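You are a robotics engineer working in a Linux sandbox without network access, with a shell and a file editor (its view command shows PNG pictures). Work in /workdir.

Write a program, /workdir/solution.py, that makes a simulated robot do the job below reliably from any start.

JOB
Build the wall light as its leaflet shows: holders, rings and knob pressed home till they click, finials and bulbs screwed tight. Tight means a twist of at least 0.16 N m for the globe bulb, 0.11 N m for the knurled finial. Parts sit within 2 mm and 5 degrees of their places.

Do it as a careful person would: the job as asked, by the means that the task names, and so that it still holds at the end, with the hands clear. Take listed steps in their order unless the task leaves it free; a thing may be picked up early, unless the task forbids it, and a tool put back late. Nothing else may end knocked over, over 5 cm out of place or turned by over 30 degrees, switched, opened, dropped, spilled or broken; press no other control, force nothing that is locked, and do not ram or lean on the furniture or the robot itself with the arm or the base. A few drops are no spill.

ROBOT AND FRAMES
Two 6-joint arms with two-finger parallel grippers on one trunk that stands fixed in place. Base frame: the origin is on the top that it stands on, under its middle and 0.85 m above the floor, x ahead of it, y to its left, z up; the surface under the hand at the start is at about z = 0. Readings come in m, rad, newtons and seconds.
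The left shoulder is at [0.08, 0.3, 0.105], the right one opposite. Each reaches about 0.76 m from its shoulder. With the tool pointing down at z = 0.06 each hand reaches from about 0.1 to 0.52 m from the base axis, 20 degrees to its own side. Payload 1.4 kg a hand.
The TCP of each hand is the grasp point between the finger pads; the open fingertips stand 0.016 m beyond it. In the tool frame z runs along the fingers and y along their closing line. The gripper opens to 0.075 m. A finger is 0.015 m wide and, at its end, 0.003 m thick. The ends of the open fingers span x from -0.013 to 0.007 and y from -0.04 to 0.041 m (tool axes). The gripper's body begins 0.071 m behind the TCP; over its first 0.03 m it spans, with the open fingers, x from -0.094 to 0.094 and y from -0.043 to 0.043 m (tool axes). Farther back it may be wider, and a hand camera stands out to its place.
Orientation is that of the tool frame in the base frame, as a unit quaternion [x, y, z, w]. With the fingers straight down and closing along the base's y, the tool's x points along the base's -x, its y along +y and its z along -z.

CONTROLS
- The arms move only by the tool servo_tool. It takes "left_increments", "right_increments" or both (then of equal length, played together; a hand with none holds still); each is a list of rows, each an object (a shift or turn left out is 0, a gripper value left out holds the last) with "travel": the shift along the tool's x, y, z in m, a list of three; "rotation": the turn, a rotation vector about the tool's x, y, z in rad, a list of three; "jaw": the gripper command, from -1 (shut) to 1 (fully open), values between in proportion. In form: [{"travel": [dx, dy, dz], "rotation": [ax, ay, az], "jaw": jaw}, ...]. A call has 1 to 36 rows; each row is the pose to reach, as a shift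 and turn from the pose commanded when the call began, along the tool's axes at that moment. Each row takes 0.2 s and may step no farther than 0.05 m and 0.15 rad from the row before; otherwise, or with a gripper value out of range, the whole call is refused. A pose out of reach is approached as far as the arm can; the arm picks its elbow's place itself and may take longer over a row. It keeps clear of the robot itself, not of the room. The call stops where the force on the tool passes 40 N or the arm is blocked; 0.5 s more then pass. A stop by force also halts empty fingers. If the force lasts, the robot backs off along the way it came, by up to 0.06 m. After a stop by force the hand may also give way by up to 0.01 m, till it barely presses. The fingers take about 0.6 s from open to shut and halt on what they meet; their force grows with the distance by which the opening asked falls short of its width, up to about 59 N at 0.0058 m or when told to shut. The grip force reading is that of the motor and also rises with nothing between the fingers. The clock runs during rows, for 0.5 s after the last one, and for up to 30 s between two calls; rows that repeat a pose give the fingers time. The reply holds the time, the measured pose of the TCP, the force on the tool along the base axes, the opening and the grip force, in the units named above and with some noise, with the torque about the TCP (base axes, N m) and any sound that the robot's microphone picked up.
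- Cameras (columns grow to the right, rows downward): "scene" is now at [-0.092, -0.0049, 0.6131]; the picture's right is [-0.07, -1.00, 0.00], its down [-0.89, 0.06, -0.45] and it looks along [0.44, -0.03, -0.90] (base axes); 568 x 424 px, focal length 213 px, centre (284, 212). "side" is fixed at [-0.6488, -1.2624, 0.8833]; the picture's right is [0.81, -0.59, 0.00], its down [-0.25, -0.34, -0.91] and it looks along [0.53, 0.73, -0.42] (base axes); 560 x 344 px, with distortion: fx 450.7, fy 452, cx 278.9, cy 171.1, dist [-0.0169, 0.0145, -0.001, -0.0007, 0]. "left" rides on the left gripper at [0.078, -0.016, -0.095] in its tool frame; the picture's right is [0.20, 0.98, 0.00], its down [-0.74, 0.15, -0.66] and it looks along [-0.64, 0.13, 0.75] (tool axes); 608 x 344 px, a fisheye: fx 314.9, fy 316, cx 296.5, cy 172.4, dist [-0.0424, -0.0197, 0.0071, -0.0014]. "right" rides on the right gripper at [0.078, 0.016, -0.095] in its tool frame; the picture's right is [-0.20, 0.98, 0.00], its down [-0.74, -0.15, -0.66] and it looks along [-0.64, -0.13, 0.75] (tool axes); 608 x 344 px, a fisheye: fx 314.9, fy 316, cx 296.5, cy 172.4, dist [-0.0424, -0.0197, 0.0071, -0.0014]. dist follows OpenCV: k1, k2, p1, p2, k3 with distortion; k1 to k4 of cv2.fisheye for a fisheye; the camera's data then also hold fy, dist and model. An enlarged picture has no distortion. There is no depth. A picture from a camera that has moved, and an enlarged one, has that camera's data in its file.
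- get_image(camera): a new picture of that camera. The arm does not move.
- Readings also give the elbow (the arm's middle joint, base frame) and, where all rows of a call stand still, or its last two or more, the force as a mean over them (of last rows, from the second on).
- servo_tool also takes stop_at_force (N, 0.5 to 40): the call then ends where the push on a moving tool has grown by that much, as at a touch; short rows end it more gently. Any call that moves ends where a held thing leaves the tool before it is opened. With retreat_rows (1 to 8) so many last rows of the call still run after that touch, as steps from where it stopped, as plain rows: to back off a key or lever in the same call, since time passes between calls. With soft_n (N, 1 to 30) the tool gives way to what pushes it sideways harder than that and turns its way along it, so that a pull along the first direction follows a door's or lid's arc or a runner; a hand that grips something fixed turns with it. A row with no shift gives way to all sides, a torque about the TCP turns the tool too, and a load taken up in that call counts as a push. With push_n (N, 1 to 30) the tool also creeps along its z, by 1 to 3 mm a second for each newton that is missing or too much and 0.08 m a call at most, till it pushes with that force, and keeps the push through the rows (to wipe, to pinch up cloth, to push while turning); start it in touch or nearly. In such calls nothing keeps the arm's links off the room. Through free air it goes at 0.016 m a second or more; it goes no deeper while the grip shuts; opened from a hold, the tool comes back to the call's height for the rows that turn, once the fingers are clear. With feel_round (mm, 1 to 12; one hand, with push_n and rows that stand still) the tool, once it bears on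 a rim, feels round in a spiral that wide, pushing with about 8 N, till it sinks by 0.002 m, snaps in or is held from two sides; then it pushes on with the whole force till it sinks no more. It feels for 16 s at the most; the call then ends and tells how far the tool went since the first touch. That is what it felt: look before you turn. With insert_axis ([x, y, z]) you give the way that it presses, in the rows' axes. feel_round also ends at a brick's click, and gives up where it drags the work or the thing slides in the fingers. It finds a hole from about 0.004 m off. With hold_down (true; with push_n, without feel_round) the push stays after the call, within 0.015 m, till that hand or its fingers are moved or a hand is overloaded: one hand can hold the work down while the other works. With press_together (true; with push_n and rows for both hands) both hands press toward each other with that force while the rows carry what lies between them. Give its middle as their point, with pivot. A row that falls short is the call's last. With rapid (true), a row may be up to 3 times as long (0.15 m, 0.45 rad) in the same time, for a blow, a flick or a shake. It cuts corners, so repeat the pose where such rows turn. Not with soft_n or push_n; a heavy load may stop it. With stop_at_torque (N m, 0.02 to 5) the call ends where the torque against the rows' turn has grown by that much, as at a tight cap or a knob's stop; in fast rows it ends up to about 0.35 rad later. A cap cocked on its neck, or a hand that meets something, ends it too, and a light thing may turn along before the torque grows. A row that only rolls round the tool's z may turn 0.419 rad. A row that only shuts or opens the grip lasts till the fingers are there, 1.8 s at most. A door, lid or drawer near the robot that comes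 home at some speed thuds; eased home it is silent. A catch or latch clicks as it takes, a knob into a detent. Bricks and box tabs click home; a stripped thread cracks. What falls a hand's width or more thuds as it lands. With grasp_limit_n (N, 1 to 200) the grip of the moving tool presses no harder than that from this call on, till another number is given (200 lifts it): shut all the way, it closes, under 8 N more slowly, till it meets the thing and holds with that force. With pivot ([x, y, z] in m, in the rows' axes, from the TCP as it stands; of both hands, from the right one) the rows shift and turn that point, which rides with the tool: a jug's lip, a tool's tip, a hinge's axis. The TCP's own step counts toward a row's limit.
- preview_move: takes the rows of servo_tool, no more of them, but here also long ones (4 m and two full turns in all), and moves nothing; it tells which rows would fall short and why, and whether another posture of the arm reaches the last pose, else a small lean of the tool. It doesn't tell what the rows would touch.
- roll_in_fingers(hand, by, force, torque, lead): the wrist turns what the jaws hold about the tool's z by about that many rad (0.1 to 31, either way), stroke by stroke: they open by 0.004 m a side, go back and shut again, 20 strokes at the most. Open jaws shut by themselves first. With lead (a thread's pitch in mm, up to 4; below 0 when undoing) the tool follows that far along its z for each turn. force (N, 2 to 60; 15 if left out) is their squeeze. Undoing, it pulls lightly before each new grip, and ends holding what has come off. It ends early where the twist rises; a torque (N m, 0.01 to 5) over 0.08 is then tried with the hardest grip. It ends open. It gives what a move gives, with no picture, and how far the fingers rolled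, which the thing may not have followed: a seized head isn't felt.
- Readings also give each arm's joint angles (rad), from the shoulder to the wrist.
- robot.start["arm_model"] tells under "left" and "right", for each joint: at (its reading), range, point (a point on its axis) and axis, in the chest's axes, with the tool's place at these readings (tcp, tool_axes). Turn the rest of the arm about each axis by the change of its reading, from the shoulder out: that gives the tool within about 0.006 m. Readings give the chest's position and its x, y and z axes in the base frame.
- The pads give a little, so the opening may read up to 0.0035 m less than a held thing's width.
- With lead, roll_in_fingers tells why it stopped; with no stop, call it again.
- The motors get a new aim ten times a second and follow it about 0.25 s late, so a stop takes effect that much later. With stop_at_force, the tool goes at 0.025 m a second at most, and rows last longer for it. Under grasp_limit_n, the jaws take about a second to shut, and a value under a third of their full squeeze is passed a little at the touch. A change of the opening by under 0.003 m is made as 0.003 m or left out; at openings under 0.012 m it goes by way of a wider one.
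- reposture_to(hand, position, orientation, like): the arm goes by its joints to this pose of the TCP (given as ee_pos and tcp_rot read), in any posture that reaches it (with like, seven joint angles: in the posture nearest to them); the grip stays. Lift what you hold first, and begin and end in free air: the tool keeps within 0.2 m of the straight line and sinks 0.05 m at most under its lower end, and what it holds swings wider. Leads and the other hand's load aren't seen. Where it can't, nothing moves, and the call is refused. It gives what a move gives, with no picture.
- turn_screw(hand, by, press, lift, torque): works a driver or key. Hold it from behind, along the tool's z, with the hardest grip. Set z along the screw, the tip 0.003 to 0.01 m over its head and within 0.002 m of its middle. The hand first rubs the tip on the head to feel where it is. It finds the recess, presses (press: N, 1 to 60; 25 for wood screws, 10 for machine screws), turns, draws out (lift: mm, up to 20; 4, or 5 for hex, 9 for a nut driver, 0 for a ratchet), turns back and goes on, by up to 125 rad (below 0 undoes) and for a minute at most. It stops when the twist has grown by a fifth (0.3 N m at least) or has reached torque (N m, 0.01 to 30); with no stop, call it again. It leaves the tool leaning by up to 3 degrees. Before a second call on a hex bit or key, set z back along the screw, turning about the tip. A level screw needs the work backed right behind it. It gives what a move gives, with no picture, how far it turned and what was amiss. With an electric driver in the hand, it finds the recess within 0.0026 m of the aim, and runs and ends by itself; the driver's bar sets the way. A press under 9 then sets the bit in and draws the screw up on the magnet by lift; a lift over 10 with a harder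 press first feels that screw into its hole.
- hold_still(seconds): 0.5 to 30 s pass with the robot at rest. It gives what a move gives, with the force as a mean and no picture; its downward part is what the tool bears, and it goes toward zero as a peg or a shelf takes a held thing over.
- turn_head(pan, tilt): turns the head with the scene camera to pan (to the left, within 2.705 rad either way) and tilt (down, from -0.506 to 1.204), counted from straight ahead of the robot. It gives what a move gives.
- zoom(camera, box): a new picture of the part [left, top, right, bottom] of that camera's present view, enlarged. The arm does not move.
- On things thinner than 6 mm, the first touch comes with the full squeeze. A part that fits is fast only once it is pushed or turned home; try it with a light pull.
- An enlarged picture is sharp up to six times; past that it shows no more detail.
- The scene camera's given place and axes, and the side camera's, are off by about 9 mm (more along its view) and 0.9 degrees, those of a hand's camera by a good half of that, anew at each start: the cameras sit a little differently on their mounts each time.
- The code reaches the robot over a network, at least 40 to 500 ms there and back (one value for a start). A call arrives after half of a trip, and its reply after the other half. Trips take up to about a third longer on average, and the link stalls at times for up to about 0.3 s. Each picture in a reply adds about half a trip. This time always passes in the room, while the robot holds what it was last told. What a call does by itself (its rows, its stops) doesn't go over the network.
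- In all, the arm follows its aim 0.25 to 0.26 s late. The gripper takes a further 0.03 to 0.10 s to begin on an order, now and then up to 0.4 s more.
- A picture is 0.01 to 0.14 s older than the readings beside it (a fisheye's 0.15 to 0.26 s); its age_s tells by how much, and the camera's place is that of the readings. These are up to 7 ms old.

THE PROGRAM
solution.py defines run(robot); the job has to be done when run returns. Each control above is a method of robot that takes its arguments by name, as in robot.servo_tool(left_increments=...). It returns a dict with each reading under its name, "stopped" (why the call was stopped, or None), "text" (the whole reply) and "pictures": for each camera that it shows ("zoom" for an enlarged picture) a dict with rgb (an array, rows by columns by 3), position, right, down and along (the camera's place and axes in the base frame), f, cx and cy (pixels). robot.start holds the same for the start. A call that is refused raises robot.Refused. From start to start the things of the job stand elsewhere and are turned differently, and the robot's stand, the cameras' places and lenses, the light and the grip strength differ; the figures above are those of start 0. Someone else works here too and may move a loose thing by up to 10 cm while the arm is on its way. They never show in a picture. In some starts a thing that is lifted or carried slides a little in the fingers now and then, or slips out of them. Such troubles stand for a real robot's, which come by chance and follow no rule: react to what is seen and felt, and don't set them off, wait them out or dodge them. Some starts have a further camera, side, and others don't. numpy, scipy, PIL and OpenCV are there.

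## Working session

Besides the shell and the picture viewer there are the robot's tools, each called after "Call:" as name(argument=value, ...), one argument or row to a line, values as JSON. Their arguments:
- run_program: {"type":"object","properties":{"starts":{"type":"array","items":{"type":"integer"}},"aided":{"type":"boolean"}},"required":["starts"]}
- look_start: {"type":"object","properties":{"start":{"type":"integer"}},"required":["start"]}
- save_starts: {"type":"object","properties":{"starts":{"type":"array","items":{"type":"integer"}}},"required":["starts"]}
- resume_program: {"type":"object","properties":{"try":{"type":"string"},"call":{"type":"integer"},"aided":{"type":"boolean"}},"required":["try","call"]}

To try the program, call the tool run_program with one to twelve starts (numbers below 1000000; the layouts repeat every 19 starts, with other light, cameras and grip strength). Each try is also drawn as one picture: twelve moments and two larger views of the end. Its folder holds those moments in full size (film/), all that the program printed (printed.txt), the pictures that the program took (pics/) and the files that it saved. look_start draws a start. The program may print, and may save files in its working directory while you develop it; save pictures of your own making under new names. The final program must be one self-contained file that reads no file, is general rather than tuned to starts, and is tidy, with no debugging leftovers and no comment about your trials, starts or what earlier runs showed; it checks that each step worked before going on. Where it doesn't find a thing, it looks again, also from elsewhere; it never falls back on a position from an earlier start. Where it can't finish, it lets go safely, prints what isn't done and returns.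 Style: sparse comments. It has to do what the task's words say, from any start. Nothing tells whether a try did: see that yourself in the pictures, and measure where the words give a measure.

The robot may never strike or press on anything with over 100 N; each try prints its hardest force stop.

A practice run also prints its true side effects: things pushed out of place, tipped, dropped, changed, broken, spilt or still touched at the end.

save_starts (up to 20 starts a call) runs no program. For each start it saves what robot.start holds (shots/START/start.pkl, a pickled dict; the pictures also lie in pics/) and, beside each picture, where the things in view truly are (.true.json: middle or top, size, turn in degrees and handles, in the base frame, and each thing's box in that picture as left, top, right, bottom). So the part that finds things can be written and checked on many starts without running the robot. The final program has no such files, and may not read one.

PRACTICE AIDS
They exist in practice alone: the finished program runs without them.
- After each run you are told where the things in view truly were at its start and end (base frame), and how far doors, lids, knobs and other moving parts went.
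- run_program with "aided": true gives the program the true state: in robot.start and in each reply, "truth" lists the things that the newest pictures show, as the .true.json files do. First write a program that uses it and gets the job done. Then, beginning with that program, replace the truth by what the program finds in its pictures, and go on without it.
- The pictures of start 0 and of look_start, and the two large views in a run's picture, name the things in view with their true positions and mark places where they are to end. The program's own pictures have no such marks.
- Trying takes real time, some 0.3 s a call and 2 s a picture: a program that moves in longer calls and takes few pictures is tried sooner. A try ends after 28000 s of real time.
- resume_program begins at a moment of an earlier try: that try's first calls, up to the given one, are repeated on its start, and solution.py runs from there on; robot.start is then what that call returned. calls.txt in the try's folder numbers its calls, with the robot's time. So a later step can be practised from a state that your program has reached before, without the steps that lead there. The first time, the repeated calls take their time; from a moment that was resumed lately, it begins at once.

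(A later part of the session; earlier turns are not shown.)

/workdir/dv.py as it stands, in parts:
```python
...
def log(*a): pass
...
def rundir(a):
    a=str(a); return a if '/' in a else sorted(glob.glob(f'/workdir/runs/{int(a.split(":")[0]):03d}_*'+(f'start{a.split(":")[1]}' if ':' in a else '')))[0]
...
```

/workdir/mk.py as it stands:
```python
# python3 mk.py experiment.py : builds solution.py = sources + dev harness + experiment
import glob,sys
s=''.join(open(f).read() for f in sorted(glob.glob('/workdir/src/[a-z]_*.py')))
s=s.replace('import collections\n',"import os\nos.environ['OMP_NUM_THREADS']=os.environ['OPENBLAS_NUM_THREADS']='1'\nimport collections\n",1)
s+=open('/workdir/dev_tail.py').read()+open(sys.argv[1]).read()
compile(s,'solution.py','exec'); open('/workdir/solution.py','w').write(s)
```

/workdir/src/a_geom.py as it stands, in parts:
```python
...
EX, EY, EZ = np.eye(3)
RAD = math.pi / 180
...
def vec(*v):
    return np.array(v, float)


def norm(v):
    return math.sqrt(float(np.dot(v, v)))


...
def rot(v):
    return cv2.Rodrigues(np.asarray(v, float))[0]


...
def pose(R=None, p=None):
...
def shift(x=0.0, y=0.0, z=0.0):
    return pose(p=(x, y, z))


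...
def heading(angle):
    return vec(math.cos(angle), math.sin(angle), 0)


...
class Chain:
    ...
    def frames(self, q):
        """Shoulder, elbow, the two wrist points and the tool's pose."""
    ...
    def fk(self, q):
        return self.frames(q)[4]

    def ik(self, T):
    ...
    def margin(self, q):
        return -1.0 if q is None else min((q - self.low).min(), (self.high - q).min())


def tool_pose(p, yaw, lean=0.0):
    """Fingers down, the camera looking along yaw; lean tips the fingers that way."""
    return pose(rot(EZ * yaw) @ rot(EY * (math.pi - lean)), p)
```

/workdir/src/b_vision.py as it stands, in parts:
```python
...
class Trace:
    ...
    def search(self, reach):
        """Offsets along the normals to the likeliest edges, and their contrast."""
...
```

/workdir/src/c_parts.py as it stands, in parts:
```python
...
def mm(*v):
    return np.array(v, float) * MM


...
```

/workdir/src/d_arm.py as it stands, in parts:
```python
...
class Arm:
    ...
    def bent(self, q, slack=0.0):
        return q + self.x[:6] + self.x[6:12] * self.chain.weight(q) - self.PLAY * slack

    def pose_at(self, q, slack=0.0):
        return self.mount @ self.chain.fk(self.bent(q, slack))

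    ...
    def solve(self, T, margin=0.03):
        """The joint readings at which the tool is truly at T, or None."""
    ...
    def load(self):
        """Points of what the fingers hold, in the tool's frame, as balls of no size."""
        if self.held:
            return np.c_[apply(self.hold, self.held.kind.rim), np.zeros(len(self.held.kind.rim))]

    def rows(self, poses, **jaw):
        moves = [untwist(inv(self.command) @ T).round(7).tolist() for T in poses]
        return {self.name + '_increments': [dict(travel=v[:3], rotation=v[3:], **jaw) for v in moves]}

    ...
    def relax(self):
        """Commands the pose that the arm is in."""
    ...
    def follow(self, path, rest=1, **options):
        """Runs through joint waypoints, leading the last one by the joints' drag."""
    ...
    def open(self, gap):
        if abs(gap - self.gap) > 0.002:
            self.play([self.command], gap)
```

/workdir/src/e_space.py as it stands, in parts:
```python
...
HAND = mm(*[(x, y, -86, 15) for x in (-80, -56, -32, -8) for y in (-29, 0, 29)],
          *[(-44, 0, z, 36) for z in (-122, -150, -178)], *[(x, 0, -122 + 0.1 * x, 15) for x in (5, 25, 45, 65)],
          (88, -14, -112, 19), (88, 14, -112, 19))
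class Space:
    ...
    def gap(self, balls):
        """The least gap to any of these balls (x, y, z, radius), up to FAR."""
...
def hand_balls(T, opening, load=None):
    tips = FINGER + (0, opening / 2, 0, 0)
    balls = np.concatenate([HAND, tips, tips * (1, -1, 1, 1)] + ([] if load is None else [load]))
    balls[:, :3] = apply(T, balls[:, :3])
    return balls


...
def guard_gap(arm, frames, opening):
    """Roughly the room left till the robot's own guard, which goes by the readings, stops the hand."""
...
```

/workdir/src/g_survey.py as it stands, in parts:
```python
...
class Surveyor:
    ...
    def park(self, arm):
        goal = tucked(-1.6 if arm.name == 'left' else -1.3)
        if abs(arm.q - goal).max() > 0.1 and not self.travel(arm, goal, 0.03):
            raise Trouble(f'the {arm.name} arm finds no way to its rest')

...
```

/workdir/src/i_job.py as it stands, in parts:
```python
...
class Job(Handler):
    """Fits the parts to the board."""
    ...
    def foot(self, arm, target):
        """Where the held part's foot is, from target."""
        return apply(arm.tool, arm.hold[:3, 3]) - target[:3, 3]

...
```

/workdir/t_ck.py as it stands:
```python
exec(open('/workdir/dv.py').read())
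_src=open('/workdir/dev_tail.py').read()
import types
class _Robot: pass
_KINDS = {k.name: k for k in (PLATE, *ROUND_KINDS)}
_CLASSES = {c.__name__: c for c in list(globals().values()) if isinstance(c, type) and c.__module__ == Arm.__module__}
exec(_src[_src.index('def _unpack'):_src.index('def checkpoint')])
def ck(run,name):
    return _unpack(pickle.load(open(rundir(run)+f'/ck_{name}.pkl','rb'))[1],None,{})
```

```bash
cd /workdir && sed -n 95,195p src/a_geom.py; ls runs/040_start56/film
```

```text
def wrap(angle, period=2 * math.pi):
    return (angle + period / 2) % period - period / 2


def heading(angle):
    return vec(math.cos(angle), math.sin(angle), 0)


def along_axis(axis, p):
    """A frame at p whose z is the given axis."""
    axis = unit(axis)
    x = unit(cross(EY if abs(axis[1]) < 0.9 else EX, axis))
    return pose(np.c_[x, cross(axis, x), axis], p)


def blend(A, B, s):
    return pose(A[:3, :3] @ rot(s * rotvec(A[:3, :3].T @ B[:3, :3])), A[:3, 3] + s * (B[:3, 3] - A[:3, 3]))


# -------------------------------------------------------------- kinematics

class Chain:
    """One arm: waist, three pitch joints, a sideways wrist joint and the roll."""
    UPPER, FORE, FORE_RISE, WRIST, TOOL, CRANK, OFFSET = 0.264, 0.245, 0.06, 0.074, 0.1663, 0.044, 0.02

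    def __init__(self, model, chest):
        used = [0, 1, 3, 4, 5, 6]
        self.base = vec(*model['point'][0][:2], model['point'][1][2]) + chest
        self.side = -model['axis'][0][2]
        self.low, self.high = np.array(model['range'])[used].T
        self.used = used

    def frames(self, q):
        """Shoulder, elbow, the two wrist points and the tool's pose."""
        out, lateral = heading(-self.side * q[0]), heading(math.pi / 2 - self.side * q[0])
        link = lambda a: out * math.sin(a) + EZ * math.cos(a)
        shoulder = self.base + out * self.OFFSET
        elbow = shoulder + self.UPPER * link(q[1])
        wrist = elbow + self.FORE * link(q[1] + q[2]) + self.FORE_RISE * link(q[1] + q[2] - math.pi / 2)
        pitch = q[1] + q[2] + q[3]
        centre = wrist + self.WRIST * link(pitch)
        swing, roll = self.side * (q[4] - math.pi / 2), -self.side * q[5]
        z = link(pitch) * math.cos(swing) + lateral * math.sin(swing)
        x0 = link(pitch + math.pi / 2)
        x = x0 * math.cos(roll) + cross(z, x0) * math.sin(roll)
        return shoulder, elbow, wrist, centre, pose(np.c_[x, cross(z, x), z], centre + self.TOOL * z + self.CRANK * x)

    def fk(self, q):
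        return self.frames(q)[4]

    def ik(self, T):
        x, z = T[:3, 0], T[:3, 2]
        w = T[:3, 3] - self.TOOL * z - self.CRANK * x - self.base
        azimuth = math.atan2(w[1], w[0])
        out, lateral = heading(azimuth), heading(azimuth + math.pi / 2)
        swing = math.asin(max(-1, min(1, z @ lateral)))
        pitch = math.atan2(z @ out, z[2]) % (2 * math.pi)
        r = math.hypot(w[0], w[1]) - self.OFFSET - self.WRIST * math.sin(pitch)
        h = w[2] - self.WRIST * math.cos(pitch)
        fore, reach = math.hypot(self.FORE, self.FORE_RISE), math.hypot(r, h)
        c = (reach ** 2 - self.UPPER ** 2 - fore ** 2) / (2 * self.UPPER * fore)
        if abs(c) > 1:
            return None
        bend = math.acos(c)
        q1 = math.atan2(r, h) - math.atan2(fore * math.sin(bend), self.UPPER + fore * c)
        q2 = bend + math.atan2(self.FORE_RISE, self.FORE)
        x0 = out * math.cos(pitch) - EZ * math.sin(pitch)
        roll = math.atan2(x @ cross(z, x0), x @ x0)
        return vec(-self.side * azimuth, q1, q2, pitch - q1 - q2, self.side * swing + math.pi / 2, -self.side * roll)

    def axes(self, q):
        """A point on each joint's axis, the axes, and the tool's pose."""
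        shoulder, elbow, wrist, centre, T = self.frames(q)
        lateral = heading(math.pi / 2 - self.side * q[0])
        axes = [-self.side * EZ, lateral, lateral, lateral, self.side * cross(centre - wrist, lateral) / self.WRIST,
                -self.side * T[:3, 2]]
        return np.array([self.base, shoulder, elbow, wrist, centre, centre]), np.array(axes), T

    def jacobian(self, q):
        """Shift of the TCP and turn of the tool, in the base's axes, for each joint."""
        points, axes, T = self.axes(q)
        return np.c_[np.cross(axes, T[:3, 3] - points), axes].T

    def weight(self, q):
        """Roughly the torque of gravity on each joint."""
        a, b, pitch = q[1], q[1] + q[2], q[1] + q[2] + q[3]
        swing, roll, up, out = self.side * (q[4] - math.pi / 2), -self.side * q[5], math.cos(pitch), math.sin(pitch)
        upper, fore, wrist = self.UPPER * math.sin(a), self.FORE * math.sin(b) - self.FORE_RISE * math.cos(b), self.WRIST * out
        hand = 0.8 * (self.TOOL - 0.11)
        fourth = hand * out * math.cos(swing) + 1.175 * wrist
        third = fourth + 2.05 * fore
        return 9.8 * vec(0, third + 3.15 * upper, third, fourth, self.side * hand * up * math.sin(swing), 0)

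    def margin(self, q):
        return -1.0 if q is None else min((q - self.low).min(), (self.high - q).min())


def tool_pose(p, yaw, lean=0.0):
    """Fingers down, the camera looking along yaw; lean tips the fingers that way."""
    return pose(rot(EZ * yaw) @ rot(EY * (math.pi - lean)), p)
00_0s.png
01_25s.png
02_60s.png
03_86s.png
04_121s.png
05_160s.png
06_220s.png
07_294s.png
08_366s.png
09_458s.png
10_575s.png
11_709s.png
```

View /workdir/runs/040_start56/film/08_366s.png

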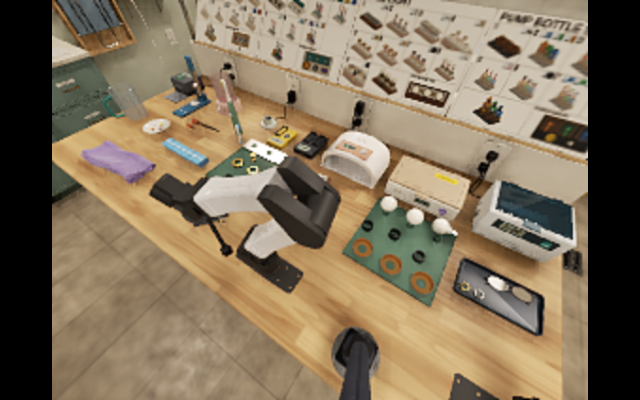

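```bash
cd /workdir && cat dv.py | head -60; python3 - <<'E'
exec(open('/workdir/t_ck.py').read())
job=ck('40:56','survey'); arm=job.arms[0]
print('x',(arm.x[:6]/RAD).round(1), arm.x[12:18]*1e3, 'foot',arm.foot[:2,3], 'base', arm.chain.base)
d=rundir('40:56')
for f in sorted(glob.glob(d+'/view*.pkl')):
    x=pickle.load(open(f,'rb'))
    if x['call'] in (91,106,157,228,248,261,272):
        q=x['q']; print(x['call'], q.round(3), 'guard read %.1f'%(1e3*guard_gap(arm,arm.chain.frames(q),0.041)), 'true %.1f'%(1e3*guard_gap(arm,arm.chain.frames(arm.bent(q)),0.041)), (arm.pose_at(q)[:3,3]*1e3).round())
E
```

```text
# offline helpers
import glob,pickle,sys,os,time
for _f in sorted(glob.glob('/workdir/src/[a-z]_*.py')): exec(open(_f).read())
from PIL import Image
np.set_printoptions(precision=4,suppress=True,linewidth=200)
def recs(d,tag=None):
    out=[pickle.load(open(f,'rb')) for f in sorted(glob.glob(d+'/rec*.pkl'))]
    return [p for p in out if tag is None or p['tag']==tag]
def draw(view,shape,C,k=2,img=None,col=(0,255,255)):
    im=cv2.resize(view.rgb,None,fx=k,fy=k,interpolation=cv2.INTER_CUBIC) if img is None else img
    for u in Trace(view,shape,C).uv: cv2.circle(im,tuple(np.round(((u+.5)*k-.5)*8).astype(int)),7,col,-1,cv2.LINE_AA,3)
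    return im
def tile(ims,out,cols=2):
    h=max(i.shape[0] for i in ims);w=max(i.shape[1] for i in ims)
    M=np.zeros((h*((len(ims)+cols-1)//cols),w*cols,3),np.uint8)
    for k,i in enumerate(ims): M[k//cols*h:k//cols*h+i.shape[0],k%cols*w:k%cols*w+i.shape[1]]=i
    Image.fromarray(M).save(out)
def gn(view,shape,C,sched=(10,6,4,3,2,2),prior=None):
    for reach in sched:
        tr=Trace(view,shape,C); o,g=tr.search(reach); J=tr.slopes(C); w0=np.clip(g/0.1,0,1)*(g>0.03); d=np.zeros(6)
        for it in range(4):
            w=w0/(1+((o-J@d)/(reach*0.35))**2)
            d=np.linalg.solve(J.T@(J*w[:,None])+np.diag([1e3]*3+[30]*3),J.T@(w*o))
        C=C@twist(d)
    return C,np.mean((np.abs(o-J@d)<1)&(g>0.03))
import json
def truth_of(s):
    th={}
    for f in glob.glob(f'/workdir/shots/{s%19}/pics/*.true.json'):
        for t in json.load(open(f))['things']: th[(t['name'],tuple(t['centre']))]=t
    return list(th.values())
def log(*a): pass
def vload(d,n):
    x=pickle.load(open(f'{d}/view{n:03d}.pkl','rb')); v=object.__new__(View); vars(v).update(x); v.layers={}
    v.rgb=cv2.imdecode(x['rgb'],-1); v.blocked=cv2.imdecode(x['blocked'],-1); return v
def vall(d): return [vload(d,int(f[-7:-4])) for f in sorted(glob.glob(d+'/view*.pkl'))]
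def shown(v,k=1.0):
    im=v.rgb.copy(); im[v.blocked>0]=im[v.blocked>0]*.6+np.array((100,0,0))
    cv2.putText(im,'%d %s c%d'%(v.n,v.cam,v.call),(4,20),0,.7,(255,255,0),2)
    return cv2.resize(im,None,fx=k,fy=k,interpolation=cv2.INTER_AREA)
def rundir(a):
    a=str(a); return a if '/' in a else sorted(glob.glob(f'/workdir/runs/{int(a.split(":")[0]):03d}_*'+(f'start{a.split(":")[1]}' if ':' in a else '')))[0]
def marks(view,shape,C,cover=None,k=1.5):
    im=cv2.resize(view.rgb,None,fx=k,fy=k,interpolation=cv2.INTER_CUBIC); tr=Trace(view,shape,C,cover); o,g=tr.search(2)
    for u,ok in zip(tr.uv,(abs(o)<1.2)&(g>.05)): cv2.circle(im,tuple(np.round(((u+.5)*k-.5)*8).astype(int)),11,(0,255,0) if ok else (255,0,255),-1,cv2.LINE_AA,3)
    return im
x [ 0.6 -0.1 -1.5  2.3  2.3  1.4] [ 6.8105  5.9577 -5.0456  0.4111 -9.3775 -7.4609] foot [0.0669 0.3059] base [0.0601 0.2999 0.105 ]
91 [-1.821 -0.64   2.661  0.487  0.928 -0.726] guard read 12.8 true 10.1 [ 88. 527.  55.]
106 [-1.559 -0.81   2.71   0.486  1.287 -0.672] guard read 11.5 true 9.0 [ 88. 519.  57.]
157 [-1.825 -0.642  2.665  0.487  0.927 -0.737] guard read 13.2 true 10.6 [ 87. 526.  54.]
228 [-1.747 -0.577  2.593  0.557  1.036 -0.718] guard read 16.2 true 15.3 [ 87. 525.  54.]
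248 [-1.861 -0.665  2.656  0.546  0.899 -0.773] guard read 13.6 true 12.4 [ 84. 519.  58.]
261 [-1.553 -0.811  2.724  0.48   1.277 -0.67 ] guard read 8.9 true 7.8 [ 91. 517.  53.]
272 [-1.906 -0.367  2.461  0.724  0.83  -0.8  ] guard read 21.2 true 19.6 [ 83. 524.  57.]
```

```bash
cd /workdir && cat > t_self.py <<'E'
exec(open('/workdir/t_ck.py').read())
job=ck('40:56','survey'); arm=job.arms[0]
d=rundir('40:56')
def parts(q):
    shoulder,elbow,_,_,T=arm.chain.frames(q)
    balls,upper=hand_balls(T,0.041),elbow-shoulder
    dd=balls[:,:3]-shoulder; s=np.clip(dd@upper/(upper@upper),0,1); dd=dd-np.outer(s,upper)
    g=np.linalg.norm(dd,axis=1)-balls[:,3]-0.03; k=g.argmin()
    gb=np.array([arm.body.gap(b[None]) for b in balls]); j=gb.argmin()
    az=-arm.chain.side*q[0]; loc=(balls[j,:3]-arm.chain.base)@rot(EZ*az)
    return 'upper %.1f ball %d s %.2f | body %.1f ball %d rel shoulder frame %s'%(g[k]*1e3,k,s[k],gb[j]*1e3,j,(loc*1e3).round())
for f in sorted(glob.glob(d+'/view*.pkl')):
    x=pickle.load(open(f,'rb'))
    if x['call'] in (91,106,157,228,248,261,272):
        q=x['q']; T=arm.pose_at(q); print(x['call'], (T[:3,3]*1e3).round())
        for dz in (0,-.01,-.02,-.035):
            q2=arm.solve(shift(z=dz)@T,-1)
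            print('   ',dz,'READ',parts(q2),'\n            TRUE',parts(arm.bent(q2)))
print(len(HAND), arm.eye[:3,3], arm.plain_eye[:3,3])
E
python3 t_self.py; sed -n 36,44p runs/040_start56/log.txt | cut -c1-250
```

```text
91 [ 88. 527.  55.]
    0 READ upper 60.5 ball 19 s 0.00 | body 9.2 ball 19 rel shoulder frame [119.  29. -37.] 
            TRUE upper 51.7 ball 19 s 0.00 | body 4.8 ball 19 rel shoulder frame [110.  31. -34.]
    -0.01 READ upper 64.1 ball 19 s 0.00 | body 8.7 ball 19 rel shoulder frame [119.  29. -47.] 
            TRUE upper 55.5 ball 19 s 0.00 | body 3.4 ball 19 rel shoulder frame [110.  31. -44.]
    -0.02 READ upper 68.5 ball 19 s 0.00 | body 4.9 ball 19 rel shoulder frame [119.  29. -57.] 
            TRUE upper 60.1 ball 19 s 0.00 | body 3.4 ball 19 rel shoulder frame [110.  31. -54.]
    -0.035 READ upper 76.3 ball 19 s 0.00 | body 3.9 ball 19 rel shoulder frame [118.  29. -72.] 
            TRUE upper 68.2 ball 19 s 0.00 | body 2.4 ball 19 rel shoulder frame [110.  31. -69.]
106 [ 88. 519.  57.]
    0 READ upper 48.8 ball 19 s 0.00 | body 7.2 ball 19 rel shoulder frame [ 99.  53. -23.] 
            TRUE upper 41.1 ball 19 s 0.00 | body 3.0 ball 19 rel shoulder frame [ 89.  54. -21.]
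    -0.01 READ upper 51.6 ball 19 s 0.00 | body 1.4 ball 19 rel shoulder frame [ 99.  53. -34.] 
            TRUE upper 44.0 ball 19 s 0.00 | body 1.0 ball 19 rel shoulder frame [ 89.  54. -31.]
    -0.02 READ upper 55.3 ball 19 s 0.00 | body -0.4 ball 19 rel shoulder frame [ 98.  53. -44.] 
            TRUE upper 47.8 ball 19 s 0.00 | body -2.2 ball 19 rel shoulder frame [ 89.  54. -41.]
    -0.035 READ upper 62.3 ball 19 s 0.00 | body -0.7 ball 19 rel shoulder frame [ 98.  53. -59.] 
            TRUE upper 55.1 ball 19 s 0.00 | body -2.1 ball 19 rel shoulder frame [ 89.  54. -56.]
157 [ 87. 526.  54.]
    0 READ upper 61.2 ball 19 s 0.00 | body 10.0 ball 19 rel shoulder frame [119.  30. -38.] 
            TRUE upper 52.5 ball 19 s 0.00 | body 5.6 ball 19 rel shoulder frame [110.  32. -34.]
    -0.01 READ upper 64.9 ball 19 s 0.00 | body 9.7 ball 19 rel shoulder frame [119.  30. -48.] 
            TRUE upper 56.3 ball 19 s 0.00 | body 4.5 ball 19 rel shoulder frame [110.  32. -44.]
    -0.02 READ upper 69.4 ball 19 s 0.00 | body 5.9 ball 19 rel shoulder frame [119.  30. -58.] 
            TRUE upper 61.0 ball 19 s 0.00 | body 4.6 ball 19 rel shoulder frame [110.  32. -54.]
    -0.035 READ upper 77.2 ball 19 s 0.00 | body 5.1 ball 19 rel shoulder frame [119.  30. -73.] 
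            TRUE upper 69.1 ball 19 s 0.00 | body 3.6 ball 19 rel shoulder frame [110.  32. -69.]
228 [ 87. 525.  54.]
    0 READ upper 57.8 ball 19 s 0.00 | body 15.0 ball 19 rel shoulder frame [117.  38. -23.] 
            TRUE upper 49.4 ball 19 s 0.00 | body 13.5 ball 19 rel shoulder frame [108.  39. -19.]
    -0.01 READ upper 60.3 ball 19 s 0.00 | body 10.6 ball 19 rel shoulder frame [117.  38. -33.] 
            TRUE upper 51.9 ball 19 s 0.00 | body 7.5 ball 19 rel shoulder frame [108.  39. -29.]
    -0.02 READ upper 63.7 ball 19 s 0.00 | body 9.2 ball 19 rel shoulder frame [117.  38. -43.] 
            TRUE upper 55.2 ball 19 s 0.00 | body 4.4 ball 19 rel shoulder frame [108.  39. -39.]
    -0.035 READ upper 70.1 ball 19 s 0.00 | body 4.8 ball 19 rel shoulder frame [117.  38. -58.] 
            TRUE upper 61.8 ball 19 s 0.00 | body 4.4 ball 19 rel shoulder frame [108.  39. -54.]
248 [ 84. 519.  58.]
    0 READ upper 56.5 ball 19 s 0.00 | body 10.6 ball 19 rel shoulder frame [115.  31. -35.] 
            TRUE upper 47.7 ball 19 s 0.00 | body 8.6 ball 19 rel shoulder frame [106.  32. -31.]
    -0.01 READ upper 60.1 ball 19 s 0.00 | body 9.7 ball 19 rel shoulder frame [115.  31. -45.] 
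            TRUE upper 51.4 ball 19 s 0.00 | body 6.5 ball 19 rel shoulder frame [106.  32. -41.]
    -0.02 READ upper 64.4 ball 19 s 0.00 | body 9.7 ball 19 rel shoulder frame [115.  31. -55.] 
            TRUE upper 56.0 ball 19 s 0.00 | body 6.5 ball 19 rel shoulder frame [106.  33. -51.]
    -0.035 READ upper 72.2 ball 19 s 0.00 | body 8.3 ball 19 rel shoulder frame [114.  31. -70.] 
            TRUE upper 64.1 ball 19 s 0.00 | body 6.7 ball 19 rel shoulder frame [106.  33. -66.]
261 [ 91. 517.  53.]
    0 READ upper 48.0 ball 19 s 0.00 | body 2.9 ball 19 rel shoulder frame [ 97.  52. -28.] 
            TRUE upper 40.3 ball 19 s 0.00 | body 1.0 ball 19 rel shoulder frame [ 88.  53. -25.]
    -0.01 READ upper 51.3 ball 19 s 0.00 | body -1.9 ball 19 rel shoulder frame [ 97.  52. -38.] 
            TRUE upper 43.6 ball 19 s 0.00 | body -2.3 ball 19 rel shoulder frame [ 88.  53. -35.]
    -0.02 READ upper 55.4 ball 19 s 0.00 | body -2.4 ball 19 rel shoulder frame [ 97.  52. -48.] 
            TRUE upper 47.9 ball 19 s 0.00 | body -3.8 ball 19 rel shoulder frame [ 88.  53. -45.]
    -0.035 READ upper 60.4 ball 14 s 0.00 | body -3.1 ball 19 rel shoulder frame [ 96.  52. -63.] 
            TRUE upper 55.7 ball 19 s 0.00 | body -3.6 ball 19 rel shoulder frame [ 88.  53. -60.]
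272 [ 83. 524.  57.]
    0 READ upper 61.0 ball 19 s 0.00 | body 23.3 ball 19 rel shoulder frame [125.  26. -19.] 
            TRUE upper 53.0 ball 19 s 0.00 | body 20.7 ball 19 rel shoulder frame [117.  28. -13.]
    -0.01 READ upper 63.0 ball 19 s 0.00 | body 18.7 ball 19 rel shoulder frame [125.  26. -29.] 
            TRUE upper 54.8 ball 19 s 0.00 | body 17.2 ball 19 rel shoulder frame [117.  28. -23.]
    -0.02 READ upper 65.9 ball 19 s 0.00 | body 16.5 ball 19 rel shoulder frame [125.  26. -39.] 
            TRUE upper 57.5 ball 19 s 0.00 | body 13.2 ball 19 rel shoulder frame [117.  28. -33.]
    -0.035 READ upper 71.6 ball 19 s 0.00 | body 13.5 ball 19 rel shoulder frame [125.  26. -54.] 
            TRUE upper 63.2 ball 19 s 0.00 | body 12.1 ball 19 rel shoulder frame [117.  28. -48.]
21 [ 0.0792 -0.0148 -0.0986] [ 0.0788 -0.016  -0.0952]
       [-0.  ,  1.  ,  0.  ,  0.6 ]]), array([[ 1.  ,  0.04,  0.  ,  0.32],
       [-0.04,  1.  ,  0.  ,  0.02]])]
  86  212.2  66.2 == checkpoint survey call 86
  86  212.2  67.9 plan holder left  cost 2.12 [100.08 536.52  15.48] lean -42 0.57 0.041 0.47 0.041 [100.   596.66  25.5 ] 0.001
  88  219.9  68.5 refind holder [np.float64(1.0), np.float64(1.0)] [-0.29  2.13 -0.08] [-0.62 -0.79  0.  ] True
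  91  226.9  69.1 refind holder [np.float64(0.9)] [-0.21 -1.62 -0.58] [-0.62 -0.78 -0.  ] True
  97  234.0  69.1    * servo_tool stopped in row 4 (left hand): the force on the tool passed its limit at 47 N (the readings are from after the stop) (hand on the robot's body); the commanded pose is now the measured one ["stopped in row 4 (left hand
  98  235.0  69.1 at part stopped in row 4 (left hand): the force on the tool passed its limit at 47 N (the readings are from after the stop) (hand on the robot's body); the commanded pose is now the measured one [-3.62  0.57 33.53] [-3.8 -1.6 15.6]
  99  236.1  71.4 plan holder left  cost 2.14 [167.36 601.18  14.98] lean -42 0.55 0.041 0.47 0.041 [240.   556.66  30.5 ] 0.001
```

```bash
cd /workdir && sed -n 112,140p runs/040_start56/log.txt | cut -c1-220; python3 - <<'E'
from PIL import Image
a=Image.open('/workdir/start0/pics/000_side.png'); print(a.size)
b=Image.open('/workdir/runs/040_start56/film/08_366s.png')
b=b.crop((140,130,360,320)).resize((880,760),Image.LANCZOS)
a=a.resize((1120,688),Image.LANCZOS)
M=Image.new('RGB',(2000,760)); M.paste(a,(0,0)); M.paste(b,(1120,0)); M.save('/workdir/tmp/a.png')
E
```

```text
 223  474.5 128.2 board 0.84 573 [ 0.57 -0.24  0.08  2.09 -1.03  1.89]
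 223  474.5 128.3 place 0.81 153 (array([ 0.24,  0.03,  0.99, -1.11,  6.56, -0.  ]), array([0.58, 0.08]))
 223  474.5 128.3 DONE holder (0.0, 0.013) True
 223  474.5 128.3 == checkpoint holder1 call 223
 223  474.5 129.9 plan holder left  cost 3.96 [ 98.85 537.21  15.12] lean -48 0.46 0.041 0.58 0.041 [140.   596.66  25.5 ] 0.001
 225  481.0 130.7 refind holder [np.float64(0.92), np.float64(0.9)] [ 1.07  0.63 -0.03] [-0.62 -0.79  0.01] True
 228  484.4 131.2 refind holder [np.float64(0.95)] [-0.62 -0.11 -0.16] [-0.62 -0.79 -0.  ] True
 231  488.9 131.2 at part held back [-5.73  1.11 19.71] [ 0.5 -1.3  0. ]
 243  501.5 134.7 plan holder left  cost 2.48 [ 99.1  536.47  12.71] lean -42 0.60 0.041 0.48 0.041 [140.   596.66  25.5 ] 0.001
 245  508.6 135.4 refind holder [np.float64(0.9), np.float64(0.9)] [1.11 1.41 2.19] [-0.62 -0.79  0.  ] True
 248  512.8 135.9 refind holder [np.float64(0.88)] [-1.14 -0.85 -0.1 ] [-0.62 -0.79 -0.  ] True
 254  519.8 135.9    * servo_tool stopped in row 5 (left hand): the force on the tool passed its limit at 48 N (the readings are from after the stop) (hand on the robot's body); the commanded pose is now the measured one
 255  520.7 135.9 at part stopped in row 5 (left hand): the force on the tool passed its limit at 48 N (the readings are from after the stop) (hand on the robot's body); the commanded pose is now the measured one [-6.21 
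 256  522.0 137.3 plan holder left  cost 3.53 [ 99.07 537.03  14.8 ] lean -48 0.93 0.035 0.58 0.041 [140.   596.66  25.5 ] 0.001
 258  526.6 138.2 refind holder [np.float64(0.9), np.float64(0.91)] [ 0.96  1.19 -0.08] [-0.62 -0.79  0.  ] True
 261  531.1 138.8 refind holder [np.float64(0.89)] [-0.03 -0.58  0.36] [-0.62 -0.79 -0.  ] True
 266  537.7 138.8 at part held back [-4.82  1.78 23.08] [ 1.7 -3.3  5.1]
 267  539.4 140.3 plan holder left  cost 4.09 [ 99.99 537.64  15.08] lean -48 0.89 0.035 0.58 0.041 [140.   596.66  25.5 ] 0.001
 269  544.1 141.2 refind holder [np.float64(0.9), np.float64(0.91)] [-0.06  0.49 -0.3 ] [-0.62 -0.79  0.  ] True
 272  547.9 141.7 refind holder [np.float64(0.89)] [-0.73 -0.03 -0.02] [-0.62 -0.79 -0.  ] True
 275  552.6 141.7 at part None [-0.85 -0.17  0.44] [-2.9 -2.   4.5]
 276  554.3 141.7 gripped 0.0239 27.4 [ 0.65  0.71 -0.1 ]
 279  561.4 143.0 held holder 0.76 [ 0.06 -0.   -1.07 -1.91 24.91 -2.01] 0.77 [ 0.11 -0.01 -1.13 -1.87 25.9  -2.  ]
 282  567.3 143.0 set down [ 1.03 -0.49  2.25] [-0.9  1.1  2.5]
 283  568.5 143.0 release 0.037000000000000005 0.0369
 284  570.5 143.2 plan holder left direct cost 0.63 [141.32 596.1   25.5 ] lean 0 0.00 0.041 0.03 0.041 [218.12 274.73  47.7 ] 0.001
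 286  575.0 143.7 refind holder [np.float64(0.75)] [ 0.59 -1.05  1.41] [ 0. -0.  1.] True
 290  580.7 143.7 at part None [ 0.69 -0.8   0.67] [0.1 0.7 1. ]
 293  584.4 143.7 gripped 0.0239 28.7 [-0.85 -0.81 -0.04]
(560, 344)
```

View /workdir/tmp/a.png

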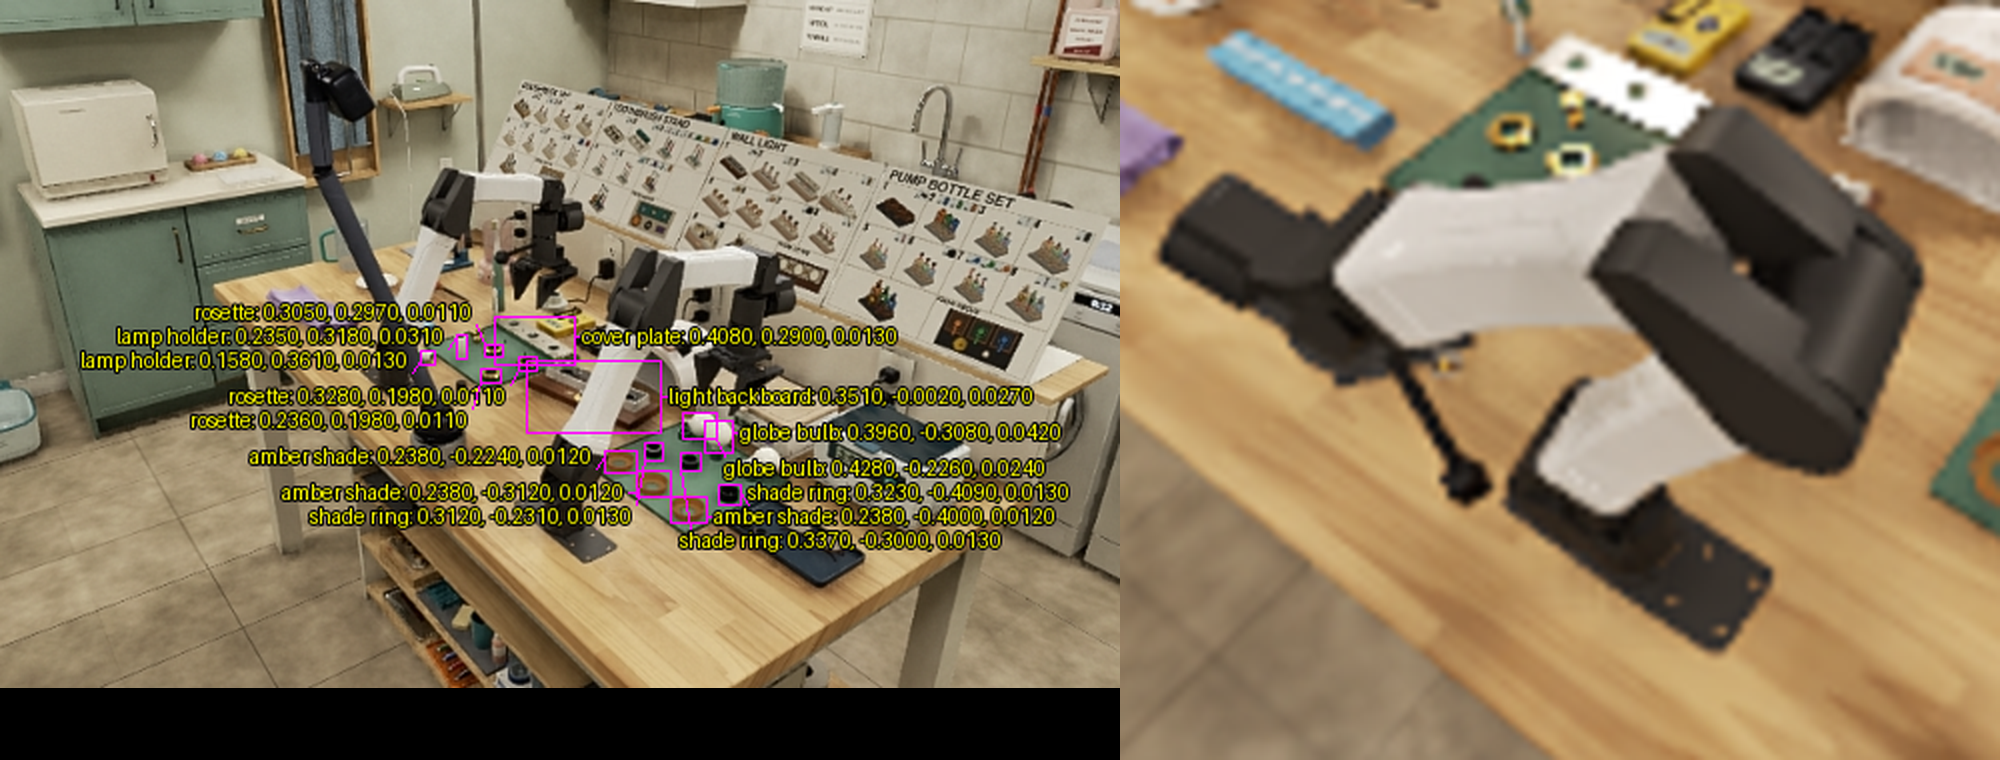

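```bash
cd /workdir && cat t_guard4.py; ls runs/017* runs/033* | head -40; grep -l preview_move ex/*.py; cat $(grep -l preview_move ex/*.py | tail -1)
```

```text
exec(open('dv.py').read())
import re
from scipy.optimize import minimize
d=[r for r in pickle.load(open('runs/017_start0/guard.pkl','rb')) if r[0]!='wrist']
st=pickle.load(open('shots/0/start.pkl','rb')); ch=Chain(st['arm_model']['left'],vec(*st['chest position'])); cam=vec(*st['pictures']['scene']['position'])
def parts(q,opening=.075):
    sh,el,wr,c,T=ch.frames(q); tips=FINGER+(0,opening/2,0,0)
    balls=np.r_[HAND,tips,tips*(1,-1,1,1)]; balls[:,:3]=apply(T,balls[:,:3])
    return balls,sh,el,q
hit=[];free=[]
for tag,path,t in d:
    m=re.search(r'\(row (\d+): the arm would meet the robot',t)
    if m:
        k=int(m.group(1))-1
        if k>7: hit.append((tag,parts(path[k-1]),parts(path[k])))
    elif 'every' in t: free.append((tag,parts(path[-1])))
foot=shift(*ch.base[:2])
def sp(s):
    S=Space(s); S.FAR=1; S.low-=1; S.high+=1; return S
def gaps(P,x):
    b,sh,el,q=P
    hx,b0,b1,h,rd,hd,ru,rp,f,bk,w,lo,hi,rb,hb=x
    return np.array([sp([slab(foot,(-hx,-w_,0),(hx,w_,z)) for z,w_ in zip(np.linspace(.02,h,4),np.linspace(b0,b1,4))]).gap(b),
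      sp([drum(foot,rd,0,hd),slab(foot@spin(-ch.side*q[0]),(-bk,-w,lo),(f,w,hi))]).gap(b),
      sp([rod(0*EZ,cam,rp),drum(np.eye(4),rb,0,hb)]).gap(b), sp([rod(sh,el,ru)]).gap(b)])
def report(x):
    G=np.array([gaps(b,x) for _,a,b in hit])*1e3; Ga=np.array([gaps(a,x) for _,a,b in hit])*1e3
    for j in range(4):
        m=G.argmin(1)==j
        if m.any(): print(j,m.sum(),'blocked',np.percentile(G[m,j],[0,10,50,90,100]).round(1),'free',np.percentile(Ga[m,j],[0,10,50,90,100]).round(1))
    print('free ends',np.percentile([gaps(p,x).min()*1e3 for _,p in free],[0,5,10]))
    return G
def loss(x):
    gb=np.array([gaps(b,x).min() for _,a,b in hit])*1e3; ga=np.array([gaps(a,x).min() for _,a,b in hit]+[gaps(p,x).min() for _,p in free])*1e3
    return (np.sum(np.minimum(np.maximum(gb,0),15)**2*4)+np.sum(np.minimum(np.maximum(-ga,0),25)**2))/len(hit)
x0=np.array([.038,.127,.064,.095,.067,.135,.04,.05,.04,.03,.04,.06,.13,.06,.04])
print(len(hit),loss(x0)); report(x0)
x=x0.copy(); x[4]=.05; x[8:11]=.055,.04,.055; best=loss(x)
for step in (.008,.004,.002):
  for it in range(2):
    for i in range(len(x)):
        for s in (step,-step):
            y=x.copy(); y[i]+=s; l=loss(y)
            if l<best-1e-6: x,best=y,l; break
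print(x.round(3),best); G=report(x)
for i in np.argsort(-G.min(1))[:6]:
    q=hit[i][2][3]; T=ch.fk(q); print(hit[i][0],G[i].round(0),q.round(2),T[:3,3].round(3),T[:3,2].round(2),T[:3,0].round(2))
runs/017_start0:
calls.txt
film.png
guard.pkl
log.txt
printed.txt
solution.py

runs/033_start24:
calls.txt
film.png
guard.pkl
log.txt
printed.txt
solution.py
ex/guard.py
ex/guard2.py
ex/txt.py
def develop(robot):
    job = restore(robot, '/workdir/runs/011_start11/ck_survey.pkl')
    arm = job.arms[0]; bench = job.bench
    for a in job.arms: a.bias = np.zeros(6); a.hold = None; a.heard = ''; a.note(robot.start)
    arm.relax(); log(_State.last['text']); log(list(_State.last))
    T = arm.tool; log(T, arm.q)
    def preview(poses):
        rows = []
        for P in poses:
            v = untwist(inv(arm.command) @ arm.chain.fk(arm.solve(P, -0.2)))
            rows.append({'travel': v[:3].tolist(), 'rotation': v[3:].tolist()})
        r = robot.preview_move(left_increments=rows)
        log('PREVIEW', {k: v for k, v in r.items() if k != 'pictures'})
    preview([shift(z=-0.004 * k) @ T for k in range(12)])
    arm.glide(shift(z=-0.036) @ T); log(_State.last['text']); log(arm.tool)
    arm.relax()
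    arm.glide(shift(z=0.02) @ T); log(_State.last['text']); log(arm.tool)
    for yaw in np.arange(-2.5, 1.1, 0.5):
        P = [tool_pose(vec(*T[:2, 3], z), yaw) for z in (0.08, 0.06, 0.04, 0.03, 0.02)]
        if all(arm.solve(p) is not None for p in P):
            log('yaw', yaw, arm.solve(P[-1])); preview(P)
```

```bash
cd /workdir && cat ex/guard2.py | head -50; cat > ex/guard3.py <<'E'
def develop(robot):
    import re
    job = Job(robot); arm = job.arms[0]
    for a in job.arms: job.park(a)
    cam = mm(88, 0, -112); out = []
    for x in (-90, -75, -65, -55, -45, -30, 0, 30, 45, 55, 65, 75, 90):
        for y in (0, 40, 70, 85, 100, 110, 120, 130, 145):
            if math.hypot(x, y) < 70: continue
            az = math.atan2(y, x)
            ok = False
            for lean in (42, 30, 50, 20):
                R = tool_pose(0 * EZ, az + math.pi, -lean * RAD)[:3, :3]
                if (R @ cam)[:2] @ heading(az)[:2] > 0 or (R @ EZ)[:2] @ heading(az)[:2] < 0:
                    R = tool_pose(0 * EZ, az, lean * RAD)[:3, :3]
                zs = np.arange(0.15, 0.02, -0.004)
                poses = [pose(R, vec(*(arm.chain.base[:2] + mm(x, y)), z) - R @ cam) for z in zs]
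                qs = [arm.chain.ik(P) for P in poses]
                n = sum(1 for _ in itertools.takewhile(lambda q: arm.chain.margin(q) > 0.0, qs))
                if n > 20: ok = True; break
            if not ok: log(x, y, 'no ik'); continue
            t = robot._r.preview_move(**arm.rows(poses[:n]))['text']
            m = re.search(r'\(row (\d+): the arm would meet', t)
            log(x, y, lean, n, m and round(zs[int(m.group(1)) - 1] * 1e3), qs[n - 1])
            out.append((x, y, lean, qs[:n], t))
    pickle.dump(out, open('guard.pkl', 'wb'))
E
python3 - <<'E'
exec(open('/workdir/dv.py').read())
cam=mm(88,0,-112)
for lean in (-42,42):
    R=tool_pose(0*EZ,0,lean*RAD)[:3,:3]; print(lean,R@cam,R@EZ)
E
```

```text
import re
def develop(robot):
    arm = Arm(robot, 'left'); other = Arm(robot, 'right')
    other.follow([tucked(-1.3)])
    q0 = vec(0, 0.3, 1.3, 0.3, math.pi / 2, 0)
    arm.follow([vec(0, 0.2, 1.3, 1.3, math.pi / 2, 0), q0]); arm.relax()
    q0 = arm.chain.ik(arm.command); rng = np.random.default_rng(1); data = []
    def probe(tag, path):
        rows = []
        for q in path:
            v = untwist(inv(arm.command) @ arm.chain.fk(q)); rows.append({'travel': v[:3].tolist(), 'rotation': v[3:].tolist()})
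        try: t = robot._r.preview_move(left_increments=rows)['text']
        except robot.Refused as e: t = 'refused ' + str(e)
        data.append((tag, np.array(path), t))
    lo, hi = arm.chain.low + .03, arm.chain.high - .03
    t0 = time.time()
    for k in range(260):
        q = q0.copy(); q[3:] = rng.uniform(lo[3:], hi[3:]); q[3] = rng.uniform(0, hi[3]) if k % 4 else q[3]
        mid = q0.copy(); mid[5] = q[5]
        pass
    n = 0
    while n < 340:
        post = n % 4 == 0
        p = (vec(0, 0, 0) if post else vec(0.06, 0.3, 0)) + heading(rng.uniform(-0.3, 1.8) if post else rng.uniform(-1.8, 1.8)) * rng.uniform(0.04, 0.16) + EZ * rng.uniform(0.02, 0.2)
        T = tool_pose(p, rng.uniform(-4, 4), rng.normal() * 0.4); q = arm.chain.ik(T)
        if arm.chain.margin(q) < 0.03: continue
        mid = q0.copy(); mid[0] = q[0]; mid[5] = q[5]; mid[3] = 1.0
        probe('post' if post else 'base', [q0 + (mid - q0) * s for s in (0.25, .5, .75, 1)] + [mid + (q - mid) * s for s in np.r_[0.2, 0.4, np.linspace(0.55, 1, 30)]]); n += 1
    log(time.time() - t0)
    pickle.dump(data, open('guard.pkl', 'wb'))
-42 [0.0095 0.     0.1421] [-0.6691  0.     -0.7431]
42 [-0.1403  0.      0.0243] [ 0.6691  0.     -0.7431]
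```

```bash
cd /workdir && cat > ex/guard3.py <<'E'
def develop(robot):
    import re
    job = Job(robot); arm = job.arms[0]
    job.park(job.arms[1])
    q0 = vec(0, 0.3, 1.3, 0.3, math.pi / 2, 0)
    arm.follow([vec(0, 0.2, 1.3, 1.3, math.pi / 2, 0), q0]); arm.relax()
    cam = mm(88, 0, -112); out = []
    for x in (-90, -75, -65, -55, -45, -30, 0, 30, 45, 55, 65, 75, 90):
        for y in (0, 40, 70, 85, 100, 110, 120, 130, 145):
            if math.hypot(x, y) < 60: continue
            az = math.atan2(y, x)
            ok = False
            for lean in (42, 30, 50, 20):
                R = tool_pose(0 * EZ, az, lean * RAD)[:3, :3]
                zs = np.arange(0.15, 0.026, -0.004)
                poses = [pose(R, vec(*(arm.chain.base[:2] + mm(x, y)), z) - R @ cam) for z in zs]
                qs = [arm.chain.ik(P) for P in poses]
                n = sum(1 for _ in itertools.takewhile(lambda q: arm.chain.margin(q) > 0.0, qs))
                if n > 20: ok = True; break
            if not ok: log(x, y, 'no ik'); continue
            lead = [arm.chain.fk(q0 * (0, 1, 1, 1, 1, 1) + (s * qs[0][0], 0, 0, 0, 0, 0)) for s in (0.33, 0.66, 1)] + [pose(p=0.08 * heading(az) + 0.05 * EZ) @ poses[0]]
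            t = robot._r.preview_move(**arm.rows(lead + poses[:n]))['text']
            m = re.search(r'\(row (\d+): the arm would meet', t)
            log(x, y, lean, n, m and int(m.group(1)), m and round(zs[max(0, int(m.group(1)) - 5)] * 1e3), '' if m or 'every' in t else t[:150])
            out.append((x, y, lean, qs[:n], t))
    pickle.dump(out, open('guard.pkl', 'wb'))
E
python3 mk.py ex/guard3.py
```

```text
(no output)
```

Call:
run_program(
  starts=[56],
)

```text
start 56: the program ran to its end; ended at 26 s after 104 calls; force stops 0; side effects: none; picture: runs/041_start56/film.png
truly, at the start (base frame, m): light backboard middle [0.286, 0.313, 0.027], turned -156.0 degrees; rosette middle [0.305, 0.505, 0.011], turned -90.0 degrees; amber shade middle [0.243, 0.1, 0.012], turned -92.0 degrees; rosette middle [0.305, 0.583, 0.011], turned -90.0 degrees; amber shade middle [0.24, 0.012, 0.012], turned -92.0 degrees; rosette middle [0.305, 0.661, 0.011], turned -90.0 degrees; amber shade middle [0.237, -0.076, 0.012], turned -92.0 degrees; cover plate middle [0.408, 0.59, 0.013], turned -90.0 degrees; lamp holder middle [0.166, 0.593, 0.013], turned -95.0 degrees; shade ring middle [0.32, 0.122, 0.013], turned -80.0 degrees; globe bulb middle [0.401, 0.095, 0.042], turned -92.0 degrees; lamp holder middle [0.069, 0.669, 0.013], turned 110.0 degrees; shade ring middle [0.336, 0.039, 0.013], turned 116.0 degrees; globe bulb middle [0.398, 0.011, 0.042], turned -92.0 degrees; lamp holder middle [0.099, 0.53, 0.013], turned 52.0 degrees; shade ring middle [0.306, -0.046, 0.013], turned -156.0 degrees
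truly, at the end (base frame, m): light backboard middle [0.286, 0.313, 0.027], turned -156.0 degrees; rosette middle [0.305, 0.505, 0.011], turned -90.0 degrees; amber shade middle [0.243, 0.1, 0.012], turned -92.0 degrees; rosette middle [0.305, 0.583, 0.011], turned -90.0 degrees; amber shade middle [0.24, 0.012, 0.012], turned -92.0 degrees; rosette middle [0.305, 0.661, 0.011], turned -90.0 degrees; amber shade middle [0.237, -0.076, 0.012], turned -92.0 degrees; cover plate middle [0.408, 0.59, 0.013], turned -90.0 degrees; lamp holder middle [0.166, 0.593, 0.013], turned -95.0 degrees; shade ring middle [0.32, 0.122, 0.013], turned -80.0 degrees; globe bulb middle [0.401, 0.095, 0.042], turned -92.0 degrees; lamp holder middle [0.069, 0.669, 0.013], turned 110.0 degrees; shade ring middle [0.336, 0.039, 0.013], turned 116.0 degrees; globe bulb middle [0.398, 0.011, 0.042], turned -92.0 degrees; lamp holder middle [0.099, 0.53, 0.013], turned 52.0 degrees; shade ring middle [0.306, -0.046, 0.013], turned -156.0 degrees
```

```bash
cd /workdir && cut -c19-120 runs/041_start56/log.txt | awk '{printf "%s | ", $0; if (NR%5==0) print ""}'
```

```text
-90 0 no ik | -90 40 no ik | -90 70 42 31 None None  | -90 85 42 31 None None  | -90 100 42 31 None None  | 
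-90 110 42 31 None None  | -90 120 42 31 None None  | -90 130 42 31 None None  | -90 145 42 31 None None  | -75 0 no ik | 
-75 40 no ik | -75 70 42 31 None None  | -75 85 42 31 None None  | -75 100 42 31 None None  | -75 110 42 31 None None  | 
-75 120 42 31 None None  | -75 130 42 31 None None  | -75 145 42 31 None None  | -65 0 no ik | -65 40 no ik | 
-65 70 42 31 27 62  | -65 85 42 31 None None  | -65 100 42 31 None None  | -65 110 42 31 None None  | -65 120 42 31 None None  | 
-65 130 42 31 None None  | -65 145 42 31 None None  | -55 40 42 31 8 138  | -55 70 42 31 26 66  | -55 85 42 31 26 66  | 
-55 100 42 31 None None  | -55 110 42 31 None None  | -55 120 42 31 None None  | -55 130 42 31 None None  | -55 145 42 31 None None  | 
-45 40 42 31 6 146  | -45 70 42 31 25 70  | -45 85 42 31 26 66  | -45 100 42 31 26 66  | -45 110 42 31 None None  | 
-45 120 42 31 None None  | -45 130 42 31 None None  | -45 145 42 31 None None  | -30 70 42 31 11 126  | -30 85 42 31 25 70  | 
-30 100 42 31 26 66  | -30 110 42 31 26 66  | -30 120 42 31 None None  | -30 130 42 31 None None  | -30 145 42 31 None None  | 
0 70 42 31 9 134  | 0 85 42 31 25 70  | 0 100 42 31 26 66  | 0 110 42 31 26 66  | 0 120 42 31 None None  | 
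0 130 42 31 None None  | 0 145 42 31 None None  | 30 70 42 31 12 122  | 30 85 42 31 26 66  | 30 100 42 31 28 58  | 
30 110 42 31 None None  | 30 120 42 31 None None  | 30 130 42 31 None None  | 30 145 42 31 None None  | 45 40 42 31 7 142  | 
45 70 42 31 None None  | 45 85 42 31 None None  | 45 100 42 31 None None  | 45 110 42 31 None None  | 45 120 42 31 None None  | 
45 130 42 31 None None  | 45 145 42 31 None None  | 55 40 42 31 8 138  | 55 70 42 31 None None  | 55 85 42 31 None None  | 
55 100 42 31 None None  | 55 110 42 31 None None  | 55 120 42 31 None None  | 55 130 42 31 None None  | 55 145 42 31 None None  | 
65 0 42 31 8 138  | 65 40 42 31 12 122  | 65 70 42 31 None None  | 65 85 42 31 None None  | 65 100 42 31 None None  | 
65 110 42 31 None None  | 65 120 42 31 None None  | 65 130 42 31 None None  | 65 145 42 31 None None  | 75 0 42 31 11 126  | 
75 40 42 31 None None  | 75 70 42 31 None None  | 75 85 42 31 None None  | 75 100 42 31 None None  | 75 110 42 31 None None  | 
75 120 42 31 None None  | 75 130 42 31 None None  | 75 145 42 31 None None  | 90 0 42 31 None None  | 90 40 42 31 None None  | 
90 70 42 31 None None  | 90 85 42 31 None None  | 90 100 42 31 None None  | 90 110 42 31 None None  | 90 120 42 31 None None  | 
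90 130 42 31 None None  | 90 145 42 31 None None  | end | 
```

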